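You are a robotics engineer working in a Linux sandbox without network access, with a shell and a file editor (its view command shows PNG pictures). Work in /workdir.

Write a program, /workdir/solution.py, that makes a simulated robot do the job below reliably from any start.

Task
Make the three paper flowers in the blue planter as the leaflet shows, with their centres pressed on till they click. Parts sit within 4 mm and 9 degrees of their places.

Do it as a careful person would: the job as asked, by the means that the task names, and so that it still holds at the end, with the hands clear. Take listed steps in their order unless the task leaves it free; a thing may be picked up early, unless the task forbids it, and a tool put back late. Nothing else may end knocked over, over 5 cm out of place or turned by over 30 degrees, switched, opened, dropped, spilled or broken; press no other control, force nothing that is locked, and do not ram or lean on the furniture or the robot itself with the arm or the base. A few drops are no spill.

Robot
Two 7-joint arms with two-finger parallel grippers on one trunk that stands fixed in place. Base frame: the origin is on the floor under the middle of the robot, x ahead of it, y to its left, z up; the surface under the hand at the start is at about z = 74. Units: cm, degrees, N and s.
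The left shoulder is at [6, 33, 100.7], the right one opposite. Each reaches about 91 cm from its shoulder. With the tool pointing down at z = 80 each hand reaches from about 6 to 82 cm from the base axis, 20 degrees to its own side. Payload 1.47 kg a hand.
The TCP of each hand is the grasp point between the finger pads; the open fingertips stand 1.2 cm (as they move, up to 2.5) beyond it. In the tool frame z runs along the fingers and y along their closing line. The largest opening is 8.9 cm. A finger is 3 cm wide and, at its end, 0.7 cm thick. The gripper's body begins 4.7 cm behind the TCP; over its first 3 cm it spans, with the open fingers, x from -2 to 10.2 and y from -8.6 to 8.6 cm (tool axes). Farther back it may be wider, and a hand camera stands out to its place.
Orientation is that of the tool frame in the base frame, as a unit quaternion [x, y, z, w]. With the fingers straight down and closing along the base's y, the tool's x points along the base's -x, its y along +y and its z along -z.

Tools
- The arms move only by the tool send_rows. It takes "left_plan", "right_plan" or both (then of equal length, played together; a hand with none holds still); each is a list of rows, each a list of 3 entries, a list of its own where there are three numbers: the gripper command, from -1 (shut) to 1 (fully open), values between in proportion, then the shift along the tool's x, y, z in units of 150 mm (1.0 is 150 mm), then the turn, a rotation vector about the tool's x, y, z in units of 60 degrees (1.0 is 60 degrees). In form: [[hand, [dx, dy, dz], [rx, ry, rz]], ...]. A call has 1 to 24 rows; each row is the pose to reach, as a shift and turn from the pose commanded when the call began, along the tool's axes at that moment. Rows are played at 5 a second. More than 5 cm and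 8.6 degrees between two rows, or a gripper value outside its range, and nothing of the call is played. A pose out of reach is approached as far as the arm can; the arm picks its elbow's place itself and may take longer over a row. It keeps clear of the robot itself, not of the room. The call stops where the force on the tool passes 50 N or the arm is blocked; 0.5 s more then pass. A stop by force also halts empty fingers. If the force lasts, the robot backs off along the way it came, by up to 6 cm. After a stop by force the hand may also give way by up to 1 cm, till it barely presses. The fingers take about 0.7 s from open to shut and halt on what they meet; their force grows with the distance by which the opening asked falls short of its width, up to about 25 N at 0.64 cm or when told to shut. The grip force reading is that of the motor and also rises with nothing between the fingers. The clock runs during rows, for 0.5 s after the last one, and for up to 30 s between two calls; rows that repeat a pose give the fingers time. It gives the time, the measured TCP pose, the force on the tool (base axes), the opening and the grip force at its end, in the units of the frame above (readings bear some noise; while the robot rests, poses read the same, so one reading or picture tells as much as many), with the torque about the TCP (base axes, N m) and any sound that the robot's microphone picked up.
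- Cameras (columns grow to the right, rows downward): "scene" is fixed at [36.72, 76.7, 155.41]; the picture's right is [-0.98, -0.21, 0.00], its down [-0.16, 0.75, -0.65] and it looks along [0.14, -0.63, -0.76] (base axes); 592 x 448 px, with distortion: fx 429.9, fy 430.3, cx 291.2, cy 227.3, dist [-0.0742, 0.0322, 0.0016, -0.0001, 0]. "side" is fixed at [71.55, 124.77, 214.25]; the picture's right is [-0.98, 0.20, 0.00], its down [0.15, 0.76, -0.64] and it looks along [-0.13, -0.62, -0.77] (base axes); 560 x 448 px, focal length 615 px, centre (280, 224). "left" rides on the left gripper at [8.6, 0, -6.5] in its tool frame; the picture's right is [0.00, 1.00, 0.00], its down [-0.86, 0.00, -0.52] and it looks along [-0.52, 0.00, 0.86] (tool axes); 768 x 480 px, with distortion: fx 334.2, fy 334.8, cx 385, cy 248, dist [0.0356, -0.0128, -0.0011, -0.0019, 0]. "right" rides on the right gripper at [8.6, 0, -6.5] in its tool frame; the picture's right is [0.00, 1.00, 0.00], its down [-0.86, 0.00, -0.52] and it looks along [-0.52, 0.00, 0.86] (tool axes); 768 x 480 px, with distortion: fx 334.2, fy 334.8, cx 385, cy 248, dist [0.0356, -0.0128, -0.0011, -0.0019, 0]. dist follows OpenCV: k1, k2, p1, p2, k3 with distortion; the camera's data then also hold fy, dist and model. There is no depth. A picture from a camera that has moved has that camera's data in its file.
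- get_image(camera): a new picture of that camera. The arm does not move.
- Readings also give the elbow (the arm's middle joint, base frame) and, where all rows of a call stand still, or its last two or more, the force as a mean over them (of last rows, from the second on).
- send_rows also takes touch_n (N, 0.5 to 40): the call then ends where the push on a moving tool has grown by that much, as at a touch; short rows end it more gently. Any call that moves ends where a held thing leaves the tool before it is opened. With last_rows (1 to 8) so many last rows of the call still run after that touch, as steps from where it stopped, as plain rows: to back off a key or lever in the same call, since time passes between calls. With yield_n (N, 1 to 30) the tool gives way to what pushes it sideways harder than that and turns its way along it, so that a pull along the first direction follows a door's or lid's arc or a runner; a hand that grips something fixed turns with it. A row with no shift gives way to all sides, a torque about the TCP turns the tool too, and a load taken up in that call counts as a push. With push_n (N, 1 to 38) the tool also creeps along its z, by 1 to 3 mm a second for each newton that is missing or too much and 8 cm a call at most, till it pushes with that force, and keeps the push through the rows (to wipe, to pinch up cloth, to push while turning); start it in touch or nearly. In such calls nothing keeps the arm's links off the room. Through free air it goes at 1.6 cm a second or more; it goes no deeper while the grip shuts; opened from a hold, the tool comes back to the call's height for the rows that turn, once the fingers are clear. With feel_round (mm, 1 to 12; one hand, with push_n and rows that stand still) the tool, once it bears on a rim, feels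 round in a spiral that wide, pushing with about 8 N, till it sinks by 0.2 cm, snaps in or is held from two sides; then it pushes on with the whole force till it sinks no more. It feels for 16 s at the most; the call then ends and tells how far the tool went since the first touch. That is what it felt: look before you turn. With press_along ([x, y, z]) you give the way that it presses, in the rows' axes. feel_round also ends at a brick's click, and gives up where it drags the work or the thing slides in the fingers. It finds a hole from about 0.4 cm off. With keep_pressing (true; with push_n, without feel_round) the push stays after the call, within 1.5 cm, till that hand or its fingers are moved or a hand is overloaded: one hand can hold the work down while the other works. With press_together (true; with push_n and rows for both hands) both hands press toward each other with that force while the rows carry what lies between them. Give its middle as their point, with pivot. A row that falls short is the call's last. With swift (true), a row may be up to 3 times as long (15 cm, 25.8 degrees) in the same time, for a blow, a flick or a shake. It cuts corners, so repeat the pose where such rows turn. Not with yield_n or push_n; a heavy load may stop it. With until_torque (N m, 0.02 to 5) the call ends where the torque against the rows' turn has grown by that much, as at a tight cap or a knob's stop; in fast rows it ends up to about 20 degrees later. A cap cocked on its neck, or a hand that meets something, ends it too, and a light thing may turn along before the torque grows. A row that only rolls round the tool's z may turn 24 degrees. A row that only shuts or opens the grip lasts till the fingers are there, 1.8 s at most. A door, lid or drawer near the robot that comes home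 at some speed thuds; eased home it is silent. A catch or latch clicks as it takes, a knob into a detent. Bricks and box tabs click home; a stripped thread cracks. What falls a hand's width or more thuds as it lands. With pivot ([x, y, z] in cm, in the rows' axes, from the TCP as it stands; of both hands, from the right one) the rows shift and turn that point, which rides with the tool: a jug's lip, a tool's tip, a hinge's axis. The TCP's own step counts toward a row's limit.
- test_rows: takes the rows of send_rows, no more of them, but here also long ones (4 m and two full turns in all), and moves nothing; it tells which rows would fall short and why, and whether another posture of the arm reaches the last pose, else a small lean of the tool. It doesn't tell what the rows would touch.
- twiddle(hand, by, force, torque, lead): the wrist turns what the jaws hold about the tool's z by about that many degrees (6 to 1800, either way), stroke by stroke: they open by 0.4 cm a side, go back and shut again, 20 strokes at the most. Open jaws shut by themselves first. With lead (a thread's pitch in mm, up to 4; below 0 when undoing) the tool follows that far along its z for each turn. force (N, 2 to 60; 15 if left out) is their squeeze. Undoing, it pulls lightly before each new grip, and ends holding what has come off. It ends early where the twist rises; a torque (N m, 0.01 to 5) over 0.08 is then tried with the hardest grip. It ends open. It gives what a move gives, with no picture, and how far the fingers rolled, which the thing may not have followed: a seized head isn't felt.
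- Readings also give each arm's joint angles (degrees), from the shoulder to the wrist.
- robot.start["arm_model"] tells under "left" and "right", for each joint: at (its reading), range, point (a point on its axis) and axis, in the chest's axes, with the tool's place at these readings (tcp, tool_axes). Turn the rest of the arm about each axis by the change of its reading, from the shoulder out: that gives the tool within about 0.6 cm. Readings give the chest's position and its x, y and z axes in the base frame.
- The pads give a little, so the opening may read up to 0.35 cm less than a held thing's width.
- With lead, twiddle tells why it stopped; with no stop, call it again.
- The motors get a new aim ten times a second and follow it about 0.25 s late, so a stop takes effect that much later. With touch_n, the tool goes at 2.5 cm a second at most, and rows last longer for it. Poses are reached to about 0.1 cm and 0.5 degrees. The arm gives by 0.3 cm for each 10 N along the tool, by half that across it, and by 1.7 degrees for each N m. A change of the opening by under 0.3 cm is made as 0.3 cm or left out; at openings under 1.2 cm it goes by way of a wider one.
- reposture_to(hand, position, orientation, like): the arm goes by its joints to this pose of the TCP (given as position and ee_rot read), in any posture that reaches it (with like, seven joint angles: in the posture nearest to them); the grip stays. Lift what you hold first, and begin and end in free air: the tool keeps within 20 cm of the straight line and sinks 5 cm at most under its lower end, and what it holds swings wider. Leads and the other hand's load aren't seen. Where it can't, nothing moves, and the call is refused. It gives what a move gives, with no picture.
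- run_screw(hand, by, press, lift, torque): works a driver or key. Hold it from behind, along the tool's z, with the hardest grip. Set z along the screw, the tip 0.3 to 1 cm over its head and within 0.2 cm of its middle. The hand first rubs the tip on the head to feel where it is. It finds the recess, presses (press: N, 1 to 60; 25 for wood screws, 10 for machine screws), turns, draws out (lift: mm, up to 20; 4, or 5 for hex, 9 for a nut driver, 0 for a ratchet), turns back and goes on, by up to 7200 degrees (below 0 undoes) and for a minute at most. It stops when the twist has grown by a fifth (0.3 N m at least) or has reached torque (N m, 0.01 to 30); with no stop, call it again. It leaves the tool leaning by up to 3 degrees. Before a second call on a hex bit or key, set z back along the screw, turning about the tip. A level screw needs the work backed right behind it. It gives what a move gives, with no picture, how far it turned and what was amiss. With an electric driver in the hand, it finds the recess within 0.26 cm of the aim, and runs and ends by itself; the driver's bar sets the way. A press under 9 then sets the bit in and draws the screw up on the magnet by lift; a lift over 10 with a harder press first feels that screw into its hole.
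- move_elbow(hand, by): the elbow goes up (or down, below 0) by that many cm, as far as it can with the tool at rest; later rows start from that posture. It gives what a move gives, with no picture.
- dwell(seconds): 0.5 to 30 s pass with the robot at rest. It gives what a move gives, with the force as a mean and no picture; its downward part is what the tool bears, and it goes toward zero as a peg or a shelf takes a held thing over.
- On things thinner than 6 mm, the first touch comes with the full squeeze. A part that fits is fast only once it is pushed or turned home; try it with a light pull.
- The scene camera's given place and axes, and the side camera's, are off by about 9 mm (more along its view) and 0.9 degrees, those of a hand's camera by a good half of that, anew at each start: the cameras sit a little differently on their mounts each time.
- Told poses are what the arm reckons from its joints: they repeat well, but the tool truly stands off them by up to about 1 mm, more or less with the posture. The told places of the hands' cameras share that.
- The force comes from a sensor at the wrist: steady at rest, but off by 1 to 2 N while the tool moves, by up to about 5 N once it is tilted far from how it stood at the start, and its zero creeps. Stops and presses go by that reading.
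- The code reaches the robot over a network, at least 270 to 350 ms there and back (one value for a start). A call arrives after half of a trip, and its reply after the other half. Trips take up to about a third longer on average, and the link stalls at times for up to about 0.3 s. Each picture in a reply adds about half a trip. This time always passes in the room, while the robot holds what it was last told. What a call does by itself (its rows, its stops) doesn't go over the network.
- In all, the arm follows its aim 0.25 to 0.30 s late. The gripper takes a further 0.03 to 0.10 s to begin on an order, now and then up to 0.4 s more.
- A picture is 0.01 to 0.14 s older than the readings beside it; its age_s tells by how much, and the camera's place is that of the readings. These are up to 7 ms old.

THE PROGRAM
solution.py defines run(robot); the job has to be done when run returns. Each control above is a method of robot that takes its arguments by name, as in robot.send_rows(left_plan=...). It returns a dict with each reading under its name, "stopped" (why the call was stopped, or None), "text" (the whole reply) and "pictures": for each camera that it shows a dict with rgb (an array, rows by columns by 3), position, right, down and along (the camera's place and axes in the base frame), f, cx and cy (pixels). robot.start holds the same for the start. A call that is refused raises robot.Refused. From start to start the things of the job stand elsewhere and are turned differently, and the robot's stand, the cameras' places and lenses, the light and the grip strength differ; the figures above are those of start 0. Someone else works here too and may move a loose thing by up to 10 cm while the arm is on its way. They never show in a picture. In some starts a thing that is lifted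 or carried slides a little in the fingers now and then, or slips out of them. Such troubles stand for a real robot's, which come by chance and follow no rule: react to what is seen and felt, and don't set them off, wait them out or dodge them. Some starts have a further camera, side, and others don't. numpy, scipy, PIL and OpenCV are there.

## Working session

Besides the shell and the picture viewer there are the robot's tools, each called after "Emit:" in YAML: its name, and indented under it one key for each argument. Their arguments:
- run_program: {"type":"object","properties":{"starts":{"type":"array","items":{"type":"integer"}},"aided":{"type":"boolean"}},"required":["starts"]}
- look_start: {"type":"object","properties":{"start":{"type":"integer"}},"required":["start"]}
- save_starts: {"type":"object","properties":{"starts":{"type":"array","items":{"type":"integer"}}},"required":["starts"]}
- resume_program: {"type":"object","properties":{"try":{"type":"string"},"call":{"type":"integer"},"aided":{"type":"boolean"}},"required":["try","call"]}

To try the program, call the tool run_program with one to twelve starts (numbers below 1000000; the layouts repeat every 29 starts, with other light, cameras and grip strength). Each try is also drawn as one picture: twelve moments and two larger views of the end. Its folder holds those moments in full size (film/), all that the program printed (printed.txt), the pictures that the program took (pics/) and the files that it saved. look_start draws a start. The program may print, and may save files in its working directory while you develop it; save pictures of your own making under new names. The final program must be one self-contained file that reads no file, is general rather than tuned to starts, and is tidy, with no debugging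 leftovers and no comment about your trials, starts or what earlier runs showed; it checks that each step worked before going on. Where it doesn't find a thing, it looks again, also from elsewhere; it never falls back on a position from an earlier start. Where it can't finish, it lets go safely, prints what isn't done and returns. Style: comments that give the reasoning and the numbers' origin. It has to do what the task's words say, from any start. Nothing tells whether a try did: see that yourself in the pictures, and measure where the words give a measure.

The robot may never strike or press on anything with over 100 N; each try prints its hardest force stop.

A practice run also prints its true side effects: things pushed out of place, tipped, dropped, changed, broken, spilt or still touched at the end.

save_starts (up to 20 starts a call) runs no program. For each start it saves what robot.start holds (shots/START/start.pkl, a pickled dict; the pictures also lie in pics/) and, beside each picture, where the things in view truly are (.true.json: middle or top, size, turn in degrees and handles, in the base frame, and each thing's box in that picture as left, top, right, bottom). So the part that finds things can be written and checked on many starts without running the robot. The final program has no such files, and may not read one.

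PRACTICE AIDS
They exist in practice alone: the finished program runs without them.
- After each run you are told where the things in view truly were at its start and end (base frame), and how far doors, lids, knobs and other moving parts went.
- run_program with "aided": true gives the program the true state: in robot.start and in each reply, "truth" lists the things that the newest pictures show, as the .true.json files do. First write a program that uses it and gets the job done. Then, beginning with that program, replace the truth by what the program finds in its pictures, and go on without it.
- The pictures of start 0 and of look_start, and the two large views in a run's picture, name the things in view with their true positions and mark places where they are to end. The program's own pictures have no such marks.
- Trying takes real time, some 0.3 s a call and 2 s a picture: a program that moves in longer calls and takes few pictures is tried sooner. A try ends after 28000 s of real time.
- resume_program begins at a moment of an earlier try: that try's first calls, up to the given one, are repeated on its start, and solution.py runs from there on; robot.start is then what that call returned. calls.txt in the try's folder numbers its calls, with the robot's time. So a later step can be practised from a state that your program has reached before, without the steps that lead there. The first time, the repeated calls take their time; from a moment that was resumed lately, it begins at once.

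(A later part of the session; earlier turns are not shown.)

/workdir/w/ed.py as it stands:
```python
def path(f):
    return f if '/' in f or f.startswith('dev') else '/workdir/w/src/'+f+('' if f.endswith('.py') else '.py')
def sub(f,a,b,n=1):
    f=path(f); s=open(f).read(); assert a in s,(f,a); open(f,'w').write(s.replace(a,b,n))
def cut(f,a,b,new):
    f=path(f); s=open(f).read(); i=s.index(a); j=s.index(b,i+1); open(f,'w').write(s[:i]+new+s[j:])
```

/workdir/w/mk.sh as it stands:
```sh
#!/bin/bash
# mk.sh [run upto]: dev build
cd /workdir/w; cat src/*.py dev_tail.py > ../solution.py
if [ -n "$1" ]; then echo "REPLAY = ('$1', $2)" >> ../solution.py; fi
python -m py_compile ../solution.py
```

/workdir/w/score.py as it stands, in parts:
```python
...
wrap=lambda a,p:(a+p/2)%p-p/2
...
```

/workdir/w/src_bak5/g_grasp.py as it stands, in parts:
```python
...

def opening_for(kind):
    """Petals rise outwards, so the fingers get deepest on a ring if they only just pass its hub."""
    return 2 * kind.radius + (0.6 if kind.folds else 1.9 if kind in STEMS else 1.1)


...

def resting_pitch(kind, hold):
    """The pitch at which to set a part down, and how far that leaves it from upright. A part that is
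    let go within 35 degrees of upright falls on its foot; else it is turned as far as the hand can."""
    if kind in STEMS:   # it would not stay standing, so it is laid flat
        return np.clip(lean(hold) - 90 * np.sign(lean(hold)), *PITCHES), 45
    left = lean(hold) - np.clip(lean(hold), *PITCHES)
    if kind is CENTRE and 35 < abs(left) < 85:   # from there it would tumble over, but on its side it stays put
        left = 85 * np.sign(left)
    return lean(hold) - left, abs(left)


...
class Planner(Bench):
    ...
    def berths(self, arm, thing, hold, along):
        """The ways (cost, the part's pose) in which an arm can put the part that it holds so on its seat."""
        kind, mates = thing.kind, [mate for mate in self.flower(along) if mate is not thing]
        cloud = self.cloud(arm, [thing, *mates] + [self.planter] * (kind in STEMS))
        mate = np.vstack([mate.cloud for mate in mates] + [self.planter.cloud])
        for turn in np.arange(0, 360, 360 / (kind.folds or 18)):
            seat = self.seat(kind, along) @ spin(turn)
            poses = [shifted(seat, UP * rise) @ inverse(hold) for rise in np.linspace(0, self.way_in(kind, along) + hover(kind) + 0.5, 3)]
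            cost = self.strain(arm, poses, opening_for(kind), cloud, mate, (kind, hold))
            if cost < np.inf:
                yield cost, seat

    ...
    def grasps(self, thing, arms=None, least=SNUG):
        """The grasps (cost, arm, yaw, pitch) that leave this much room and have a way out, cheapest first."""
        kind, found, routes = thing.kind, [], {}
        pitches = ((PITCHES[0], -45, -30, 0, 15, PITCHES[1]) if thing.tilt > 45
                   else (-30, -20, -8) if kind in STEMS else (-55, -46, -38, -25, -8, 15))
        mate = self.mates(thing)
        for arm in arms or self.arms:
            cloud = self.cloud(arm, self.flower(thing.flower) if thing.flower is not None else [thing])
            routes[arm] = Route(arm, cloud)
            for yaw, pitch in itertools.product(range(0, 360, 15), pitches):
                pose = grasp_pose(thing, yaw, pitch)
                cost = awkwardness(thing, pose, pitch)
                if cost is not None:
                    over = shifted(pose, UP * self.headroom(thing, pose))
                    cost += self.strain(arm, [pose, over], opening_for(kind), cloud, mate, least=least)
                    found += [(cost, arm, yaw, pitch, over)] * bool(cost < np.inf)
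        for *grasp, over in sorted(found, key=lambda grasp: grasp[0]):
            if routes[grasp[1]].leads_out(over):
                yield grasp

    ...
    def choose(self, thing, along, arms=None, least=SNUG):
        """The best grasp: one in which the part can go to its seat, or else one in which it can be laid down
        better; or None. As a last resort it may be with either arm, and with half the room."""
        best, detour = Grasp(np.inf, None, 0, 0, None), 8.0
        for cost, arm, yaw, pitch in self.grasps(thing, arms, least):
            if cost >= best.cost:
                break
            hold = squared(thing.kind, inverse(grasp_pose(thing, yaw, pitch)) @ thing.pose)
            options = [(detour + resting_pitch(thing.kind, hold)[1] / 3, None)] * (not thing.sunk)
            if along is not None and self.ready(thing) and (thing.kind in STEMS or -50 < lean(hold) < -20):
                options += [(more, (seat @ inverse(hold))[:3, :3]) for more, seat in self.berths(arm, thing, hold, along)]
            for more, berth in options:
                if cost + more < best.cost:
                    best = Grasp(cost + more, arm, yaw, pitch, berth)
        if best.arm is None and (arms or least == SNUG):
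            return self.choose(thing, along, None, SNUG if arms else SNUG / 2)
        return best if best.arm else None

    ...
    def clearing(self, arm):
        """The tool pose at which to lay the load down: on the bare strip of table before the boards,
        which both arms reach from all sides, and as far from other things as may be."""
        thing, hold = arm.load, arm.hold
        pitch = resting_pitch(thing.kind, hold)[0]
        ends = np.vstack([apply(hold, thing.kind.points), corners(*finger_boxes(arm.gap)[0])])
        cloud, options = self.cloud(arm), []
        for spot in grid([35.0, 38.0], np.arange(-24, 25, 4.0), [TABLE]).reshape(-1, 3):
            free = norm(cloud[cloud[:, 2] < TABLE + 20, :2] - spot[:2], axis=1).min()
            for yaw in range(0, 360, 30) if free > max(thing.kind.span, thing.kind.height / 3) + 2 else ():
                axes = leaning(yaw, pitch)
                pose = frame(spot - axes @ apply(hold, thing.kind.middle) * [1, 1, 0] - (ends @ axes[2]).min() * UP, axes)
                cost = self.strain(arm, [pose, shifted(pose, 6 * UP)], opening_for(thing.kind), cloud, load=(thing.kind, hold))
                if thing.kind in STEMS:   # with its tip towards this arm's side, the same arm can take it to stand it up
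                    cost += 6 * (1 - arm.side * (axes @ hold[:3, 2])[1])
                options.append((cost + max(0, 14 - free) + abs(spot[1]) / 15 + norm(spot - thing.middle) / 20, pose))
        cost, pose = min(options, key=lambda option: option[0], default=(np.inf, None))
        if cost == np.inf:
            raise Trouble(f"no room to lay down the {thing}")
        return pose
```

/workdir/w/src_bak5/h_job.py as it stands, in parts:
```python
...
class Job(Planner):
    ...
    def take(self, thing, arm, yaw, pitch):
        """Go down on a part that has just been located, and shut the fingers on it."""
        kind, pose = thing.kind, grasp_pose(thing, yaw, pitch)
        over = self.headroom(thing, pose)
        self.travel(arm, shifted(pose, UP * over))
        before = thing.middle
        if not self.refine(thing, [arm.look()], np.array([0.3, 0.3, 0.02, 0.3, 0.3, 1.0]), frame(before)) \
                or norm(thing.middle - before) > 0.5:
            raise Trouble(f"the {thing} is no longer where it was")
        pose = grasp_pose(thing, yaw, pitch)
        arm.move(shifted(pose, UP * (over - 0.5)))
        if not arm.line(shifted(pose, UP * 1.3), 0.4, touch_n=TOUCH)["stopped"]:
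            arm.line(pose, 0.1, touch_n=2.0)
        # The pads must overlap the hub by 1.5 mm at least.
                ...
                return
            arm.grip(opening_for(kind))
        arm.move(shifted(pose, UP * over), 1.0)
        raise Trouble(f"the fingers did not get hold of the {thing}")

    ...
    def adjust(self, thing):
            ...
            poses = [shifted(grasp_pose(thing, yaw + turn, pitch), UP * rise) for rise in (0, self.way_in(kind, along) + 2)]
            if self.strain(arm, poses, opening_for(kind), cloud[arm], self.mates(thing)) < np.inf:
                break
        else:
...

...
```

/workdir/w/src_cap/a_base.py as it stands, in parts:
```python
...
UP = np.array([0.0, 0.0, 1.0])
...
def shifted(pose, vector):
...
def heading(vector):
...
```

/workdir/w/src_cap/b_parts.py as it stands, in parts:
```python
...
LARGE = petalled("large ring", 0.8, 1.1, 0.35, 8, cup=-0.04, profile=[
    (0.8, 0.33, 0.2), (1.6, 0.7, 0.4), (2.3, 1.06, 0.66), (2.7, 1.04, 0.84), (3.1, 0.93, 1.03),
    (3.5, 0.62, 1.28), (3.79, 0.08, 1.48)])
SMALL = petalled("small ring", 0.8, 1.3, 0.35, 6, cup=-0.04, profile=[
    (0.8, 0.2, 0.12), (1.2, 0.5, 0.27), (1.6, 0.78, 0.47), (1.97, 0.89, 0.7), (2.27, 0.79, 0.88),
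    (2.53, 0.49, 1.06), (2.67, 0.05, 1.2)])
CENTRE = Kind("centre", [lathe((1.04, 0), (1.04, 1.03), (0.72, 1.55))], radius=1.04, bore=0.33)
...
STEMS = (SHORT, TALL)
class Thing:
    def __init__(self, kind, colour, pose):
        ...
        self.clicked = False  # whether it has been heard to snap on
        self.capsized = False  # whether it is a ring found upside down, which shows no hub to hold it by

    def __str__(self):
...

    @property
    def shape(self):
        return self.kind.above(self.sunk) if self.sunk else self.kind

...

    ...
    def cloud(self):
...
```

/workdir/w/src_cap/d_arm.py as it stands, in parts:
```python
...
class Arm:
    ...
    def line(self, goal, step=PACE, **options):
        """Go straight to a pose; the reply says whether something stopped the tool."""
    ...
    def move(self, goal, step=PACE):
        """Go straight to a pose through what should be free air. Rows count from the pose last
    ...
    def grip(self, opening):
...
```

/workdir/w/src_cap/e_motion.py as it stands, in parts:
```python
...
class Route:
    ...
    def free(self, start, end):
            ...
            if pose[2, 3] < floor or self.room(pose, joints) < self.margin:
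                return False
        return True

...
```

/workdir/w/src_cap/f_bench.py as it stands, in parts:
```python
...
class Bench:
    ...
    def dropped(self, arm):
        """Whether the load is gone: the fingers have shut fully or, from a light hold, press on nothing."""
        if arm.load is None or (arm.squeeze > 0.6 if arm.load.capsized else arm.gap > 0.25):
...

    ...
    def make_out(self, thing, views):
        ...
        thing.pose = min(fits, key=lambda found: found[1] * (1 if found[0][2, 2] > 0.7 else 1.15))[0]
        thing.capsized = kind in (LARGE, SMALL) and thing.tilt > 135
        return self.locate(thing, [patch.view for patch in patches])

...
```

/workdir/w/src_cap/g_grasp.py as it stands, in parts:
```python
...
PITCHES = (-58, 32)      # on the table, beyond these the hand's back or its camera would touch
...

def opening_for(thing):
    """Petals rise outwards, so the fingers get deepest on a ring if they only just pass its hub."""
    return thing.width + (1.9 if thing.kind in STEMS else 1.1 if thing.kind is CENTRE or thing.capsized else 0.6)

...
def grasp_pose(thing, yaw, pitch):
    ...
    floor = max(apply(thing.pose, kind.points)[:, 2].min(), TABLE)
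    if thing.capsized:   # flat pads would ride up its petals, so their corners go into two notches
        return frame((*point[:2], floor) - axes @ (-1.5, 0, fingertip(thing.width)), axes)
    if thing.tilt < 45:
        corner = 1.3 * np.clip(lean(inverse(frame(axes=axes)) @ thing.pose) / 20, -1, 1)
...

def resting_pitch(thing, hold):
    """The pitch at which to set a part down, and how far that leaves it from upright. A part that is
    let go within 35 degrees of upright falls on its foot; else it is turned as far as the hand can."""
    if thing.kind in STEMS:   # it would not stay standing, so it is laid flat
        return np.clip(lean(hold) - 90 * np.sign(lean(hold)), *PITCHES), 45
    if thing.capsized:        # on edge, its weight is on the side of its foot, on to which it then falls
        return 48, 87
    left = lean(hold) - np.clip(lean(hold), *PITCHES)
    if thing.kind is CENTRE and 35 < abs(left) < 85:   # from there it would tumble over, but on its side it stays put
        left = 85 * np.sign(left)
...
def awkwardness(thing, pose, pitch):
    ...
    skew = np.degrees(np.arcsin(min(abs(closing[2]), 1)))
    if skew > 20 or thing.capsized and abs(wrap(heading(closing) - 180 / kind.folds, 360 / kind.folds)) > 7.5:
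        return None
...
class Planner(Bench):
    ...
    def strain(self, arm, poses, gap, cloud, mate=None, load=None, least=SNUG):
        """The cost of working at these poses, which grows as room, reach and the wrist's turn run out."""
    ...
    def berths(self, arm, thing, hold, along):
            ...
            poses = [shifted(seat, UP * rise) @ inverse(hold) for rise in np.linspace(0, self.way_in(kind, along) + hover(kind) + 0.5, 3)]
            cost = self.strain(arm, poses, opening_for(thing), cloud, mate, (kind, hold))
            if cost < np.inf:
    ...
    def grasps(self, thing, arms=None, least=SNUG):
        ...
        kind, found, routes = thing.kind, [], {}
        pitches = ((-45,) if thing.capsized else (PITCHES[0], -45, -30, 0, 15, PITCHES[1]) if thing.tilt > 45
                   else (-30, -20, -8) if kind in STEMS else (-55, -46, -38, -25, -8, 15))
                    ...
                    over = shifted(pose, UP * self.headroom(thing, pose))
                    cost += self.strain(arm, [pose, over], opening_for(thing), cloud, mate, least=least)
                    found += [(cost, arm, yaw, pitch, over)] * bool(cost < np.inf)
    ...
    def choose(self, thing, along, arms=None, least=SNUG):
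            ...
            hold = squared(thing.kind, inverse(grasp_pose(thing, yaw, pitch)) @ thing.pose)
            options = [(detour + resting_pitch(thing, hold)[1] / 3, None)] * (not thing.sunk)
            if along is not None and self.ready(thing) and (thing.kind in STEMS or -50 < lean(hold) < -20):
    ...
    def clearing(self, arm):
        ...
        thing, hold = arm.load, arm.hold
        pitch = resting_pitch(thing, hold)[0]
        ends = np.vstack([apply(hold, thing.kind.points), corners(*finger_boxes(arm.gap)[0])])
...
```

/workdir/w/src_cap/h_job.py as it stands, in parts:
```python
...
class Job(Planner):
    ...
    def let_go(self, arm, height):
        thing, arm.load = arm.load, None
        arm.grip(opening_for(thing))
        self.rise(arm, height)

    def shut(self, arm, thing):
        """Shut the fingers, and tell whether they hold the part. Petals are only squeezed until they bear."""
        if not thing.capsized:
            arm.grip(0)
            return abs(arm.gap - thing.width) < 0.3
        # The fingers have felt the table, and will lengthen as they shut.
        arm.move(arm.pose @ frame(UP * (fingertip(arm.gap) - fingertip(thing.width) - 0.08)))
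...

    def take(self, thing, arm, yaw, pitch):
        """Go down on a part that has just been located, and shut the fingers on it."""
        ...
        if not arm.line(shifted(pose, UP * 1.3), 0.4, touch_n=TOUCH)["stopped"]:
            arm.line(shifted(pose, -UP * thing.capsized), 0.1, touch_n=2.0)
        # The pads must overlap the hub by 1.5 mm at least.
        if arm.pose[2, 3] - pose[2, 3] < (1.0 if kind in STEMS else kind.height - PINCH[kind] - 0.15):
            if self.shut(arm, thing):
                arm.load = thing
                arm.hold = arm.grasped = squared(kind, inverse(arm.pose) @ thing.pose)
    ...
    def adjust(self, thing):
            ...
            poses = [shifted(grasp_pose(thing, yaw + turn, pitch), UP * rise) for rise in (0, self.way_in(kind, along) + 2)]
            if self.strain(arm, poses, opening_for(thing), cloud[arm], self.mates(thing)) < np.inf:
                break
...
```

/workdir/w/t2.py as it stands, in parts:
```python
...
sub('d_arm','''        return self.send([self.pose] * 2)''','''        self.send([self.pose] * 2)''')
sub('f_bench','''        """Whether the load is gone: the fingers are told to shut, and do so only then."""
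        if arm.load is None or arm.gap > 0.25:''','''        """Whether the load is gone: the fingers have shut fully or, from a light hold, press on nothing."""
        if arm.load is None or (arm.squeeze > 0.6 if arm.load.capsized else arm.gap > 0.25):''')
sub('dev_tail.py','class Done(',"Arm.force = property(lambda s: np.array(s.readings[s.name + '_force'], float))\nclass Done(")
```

```bash
cd /workdir/w; cat > e8.py <<'EOF'
from ed import *
sub('b_parts', '''        self.capsized = False  # whether it is a ring found upside down, which shows no hub to hold it by\n''', '')
cut('b_parts', '''    @property
    def width(self):''', '''    @property
    def top(self):''', '')
cut('d_arm', '''    @property
    def squeeze(self):''', '''    @property
    def told(self):''', '')
cut('f_bench', '''        """Whether the load is gone''', '''            return False''', '''        """Whether the load is gone: the fingers are told to shut, and do so only then."""
        if arm.load is None or arm.gap > 0.25:
''')
sub('f_bench', '''        thing.capsized = kind in (LARGE, SMALL) and thing.tilt > 135\n''', '')
sub('g_grasp', 'def opening_for(thing):', 'def opening_for(kind):')
sub('g_grasp', 'return thing.width + (1.9 if thing.kind in STEMS else 1.1 if thing.kind is CENTRE or thing.capsized else 0.6)', 'return 2 * kind.radius + (0.6 if kind.folds else 1.9 if kind in STEMS else 1.1)')
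cut('g_grasp', '    if thing.capsized:   # flat', '    if thing.tilt < 45:', '')
sub('g_grasp', 'def resting_pitch(thing, hold):', 'def resting_pitch(kind, hold):')
sub('g_grasp', '    if thing.kind in STEMS:   # it would not', '    if kind in STEMS:   # it would not')
cut('g_grasp', '    if thing.capsized:        # on edge', '    left = lean', '')
sub('g_grasp', '    if thing.kind is CENTRE and 35', '    if kind is CENTRE and 35')
sub('g_grasp', ' or thing.capsized and abs(wrap(heading(closing) - 180 / kind.folds, 360 / kind.folds)) > 7.5:', ':')
sub('g_grasp', '((-45,) if thing.capsized else (PITCHES[0]', '((PITCHES[0]')
sub('g_grasp', 'self.strain(arm, poses, opening_for(thing), cloud, mate, (kind', 'self.strain(arm, poses, opening_for(kind), cloud, mate, (kind')
sub('g_grasp', '[pose, over], opening_for(thing)', '[pose, over], opening_for(kind)')
sub('g_grasp', 'resting_pitch(thing, hold)[1]', 'resting_pitch(thing.kind, hold)[1]')
sub('g_grasp', 'resting_pitch(thing, hold)[0]', 'resting_pitch(thing.kind, hold)[0]')
sub('g_grasp', 'opening_for(thing)', 'opening_for(thing.kind)', 9)
cut('h_job', '    def shut(self, arm, thing):', '    def take(self', '')
sub('h_job', 'arm.line(shifted(pose, -UP * thing.capsized), 0.1, touch_n=2.0)', 'arm.line(pose, 0.1, touch_n=2.0)')
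sub('h_job', '''            if self.shut(arm, thing):
''', '''            arm.grip(0)
            if abs(arm.gap - 2 * kind.radius) < 0.3:
''')
sub('h_job', '''            arm.grip(opening_for(thing))
        arm.move(shifted(pose, UP * over), 1.0)''', '''            arm.grip(opening_for(kind))
        arm.move(shifted(pose, UP * over), 1.0)''')
sub('h_job', 'self.strain(arm, poses, opening_for(thing), cloud[arm]', 'self.strain(arm, poses, opening_for(kind), cloud[arm]')
sub('h_job', '''        arm.grip(opening_for(thing))
        self.inspect''', '''        arm.grip(opening_for(kind))
        self.inspect''')
sub('h_job', 'opening_for(thing)', 'opening_for(thing.kind)', 9)
EOF
python e8.py; diff -r src src_bak5 | grep -c '^[<>]'; grep -n -e capsized -e 'opening_for' src/*.py | cut -c1-150; ./mk.sh; python dead.py; cat score.py; cat lg.sh tr.sh
```

```text
73
src/g_grasp.py:22:def opening_for(kind):
src/g_grasp.py:130:            cost = self.strain(arm, poses, opening_for(kind), cloud, mate, (kind, hold))
src/g_grasp.py:156:                    cost += self.strain(arm, [pose, over], opening_for(kind), cloud, mate, least=least)
src/g_grasp.py:244:                cost = self.strain(arm, [pose, shifted(pose, 6 * UP)], opening_for(thing.kind), cloud, load=(thing.kind, hold))
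src/h_job.py:47:        arm.grip(opening_for(thing.kind))
src/h_job.py:70:            arm.grip(opening_for(kind))
src/h_job.py:90:                grasp.arm.grip(opening_for(thing.kind))
src/h_job.py:265:            if self.strain(arm, poses, opening_for(kind), cloud[arm], self.mates(thing)) < np.inf:
src/h_job.py:269:        arm.grip(opening_for(kind))
centre      X.....|X.....|XX....|XX....|
centre inv  X.....|X.....|X.....|X.....|
small         ....|  ....|  ....|  ....|
large          ...|   ...|   ...|   ...|
leaf        XX....|XX....|XX....|XX....|
[45.27  3.34 74.  ]
# score.py RUNGLOB : end state of aided runs by the last truth, and hazards in the log
import sys,glob,pickle,numpy as np,re
wrap=lambda a,p:(a+p/2)%p-p/2
for d in sorted(glob.glob('/workdir/runs/'+sys.argv[1]+'*')):
    try: R=pickle.load(open(d+'/rec.pkl','rb'))
    except Exception: print(d,'no rec'); continue
    log=open(d+'/log.txt').read(); last={}
    for n,kw,r in R['log']:
        T=r.get('truth') or []
        for nm in set(u['name'] for u in T):
            c=[u for u in T if u['name']==nm]
            if len(c)>=(1 if nm in('flower planter','tall stem') else 2 if nm=='short stem' else 3): last[nm]=c
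    s=''
    if 'flower planter' in last:
        P=last['flower planter'][0]; a=np.radians(P['yaw']); H=[np.array(P['centre'][:2])+k*np.array([np.cos(a),np.sin(a)]) for k in(-8.8,0,8.8)]
        for nm,per,off in(('leaf pair',180,35),('large petal ring',45,0),('small petal ring',60,0),('flower centre',0,0)):
            c=last.get(nm,[])
            s+=' %s %.2f'%(nm.split()[0],max([min(np.linalg.norm(np.array(u['centre'][:2])-h) for h in H) for u in c],default=-1))
            if per: s+='/%.0f'%max([abs(wrap(u['yaw']-P['yaw']-off,per)) for u in c],default=-1)
    F=max([np.linalg.norm(r.get(h+'_force',[0])) for n,kw,r in R['log'] for h in('left','right') if 'push_n' not in kw],default=0)
    print(d[14:],'DONE' if 'Done:' in log else 'fail',s,'| calls',len(R['log']),'F %.0f'%F,'retry',log.count('Trying'),'slip',log.count('slipped'),'leant',log.count('leant'),'adj',log.count('Adjusting'),'pecks',log.count('slide:'),'lay',log.count('lay_down'))
#!/bin/bash
# lg.sh RUN FROM TO : log lines between call numbers
awk -v a=$2 -v b=$3 'match($0,/^ *\[([0-9]+)\]/){n=substr($0,index($0,"[")+1)+0} n>=a && n<=b && NF' /workdir/runs/$1*/log.txt | sed 's/green //; s/refine: //; s/  */ /g' | cut -c1-${4:-150}
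#!/bin/bash
# tr.sh RUN [before] [after] [max]: context of each trouble
grep -v '^$' /workdir/runs/$1*/log.txt | grep -v "allow a turn" | sed 's/green //; s/refine: //; s/  */ /g; s/ pair//; s/ ring//' | grep -B${2:-5} -A${3:-1} -m${4:-9} "^Trying\|^Adjust\|^The \|^Traceback" | cut -c1-135
```

```bash
cd /workdir/w; grep -c capsized src/*.py; python -m py_compile ../solution.py && echo ok; wc -l ../solution.py; ls ../runs | tail -3
```

```text
src/a_base.py:0
src/b_parts.py:0
src/c_vision.py:0
src/d_arm.py:0
src/e_motion.py:0
src/f_bench.py:0
src/g_grasp.py:0
src/h_job.py:0
ok
2091 ../solution.py
046_start17
047_start17
048_start17
```

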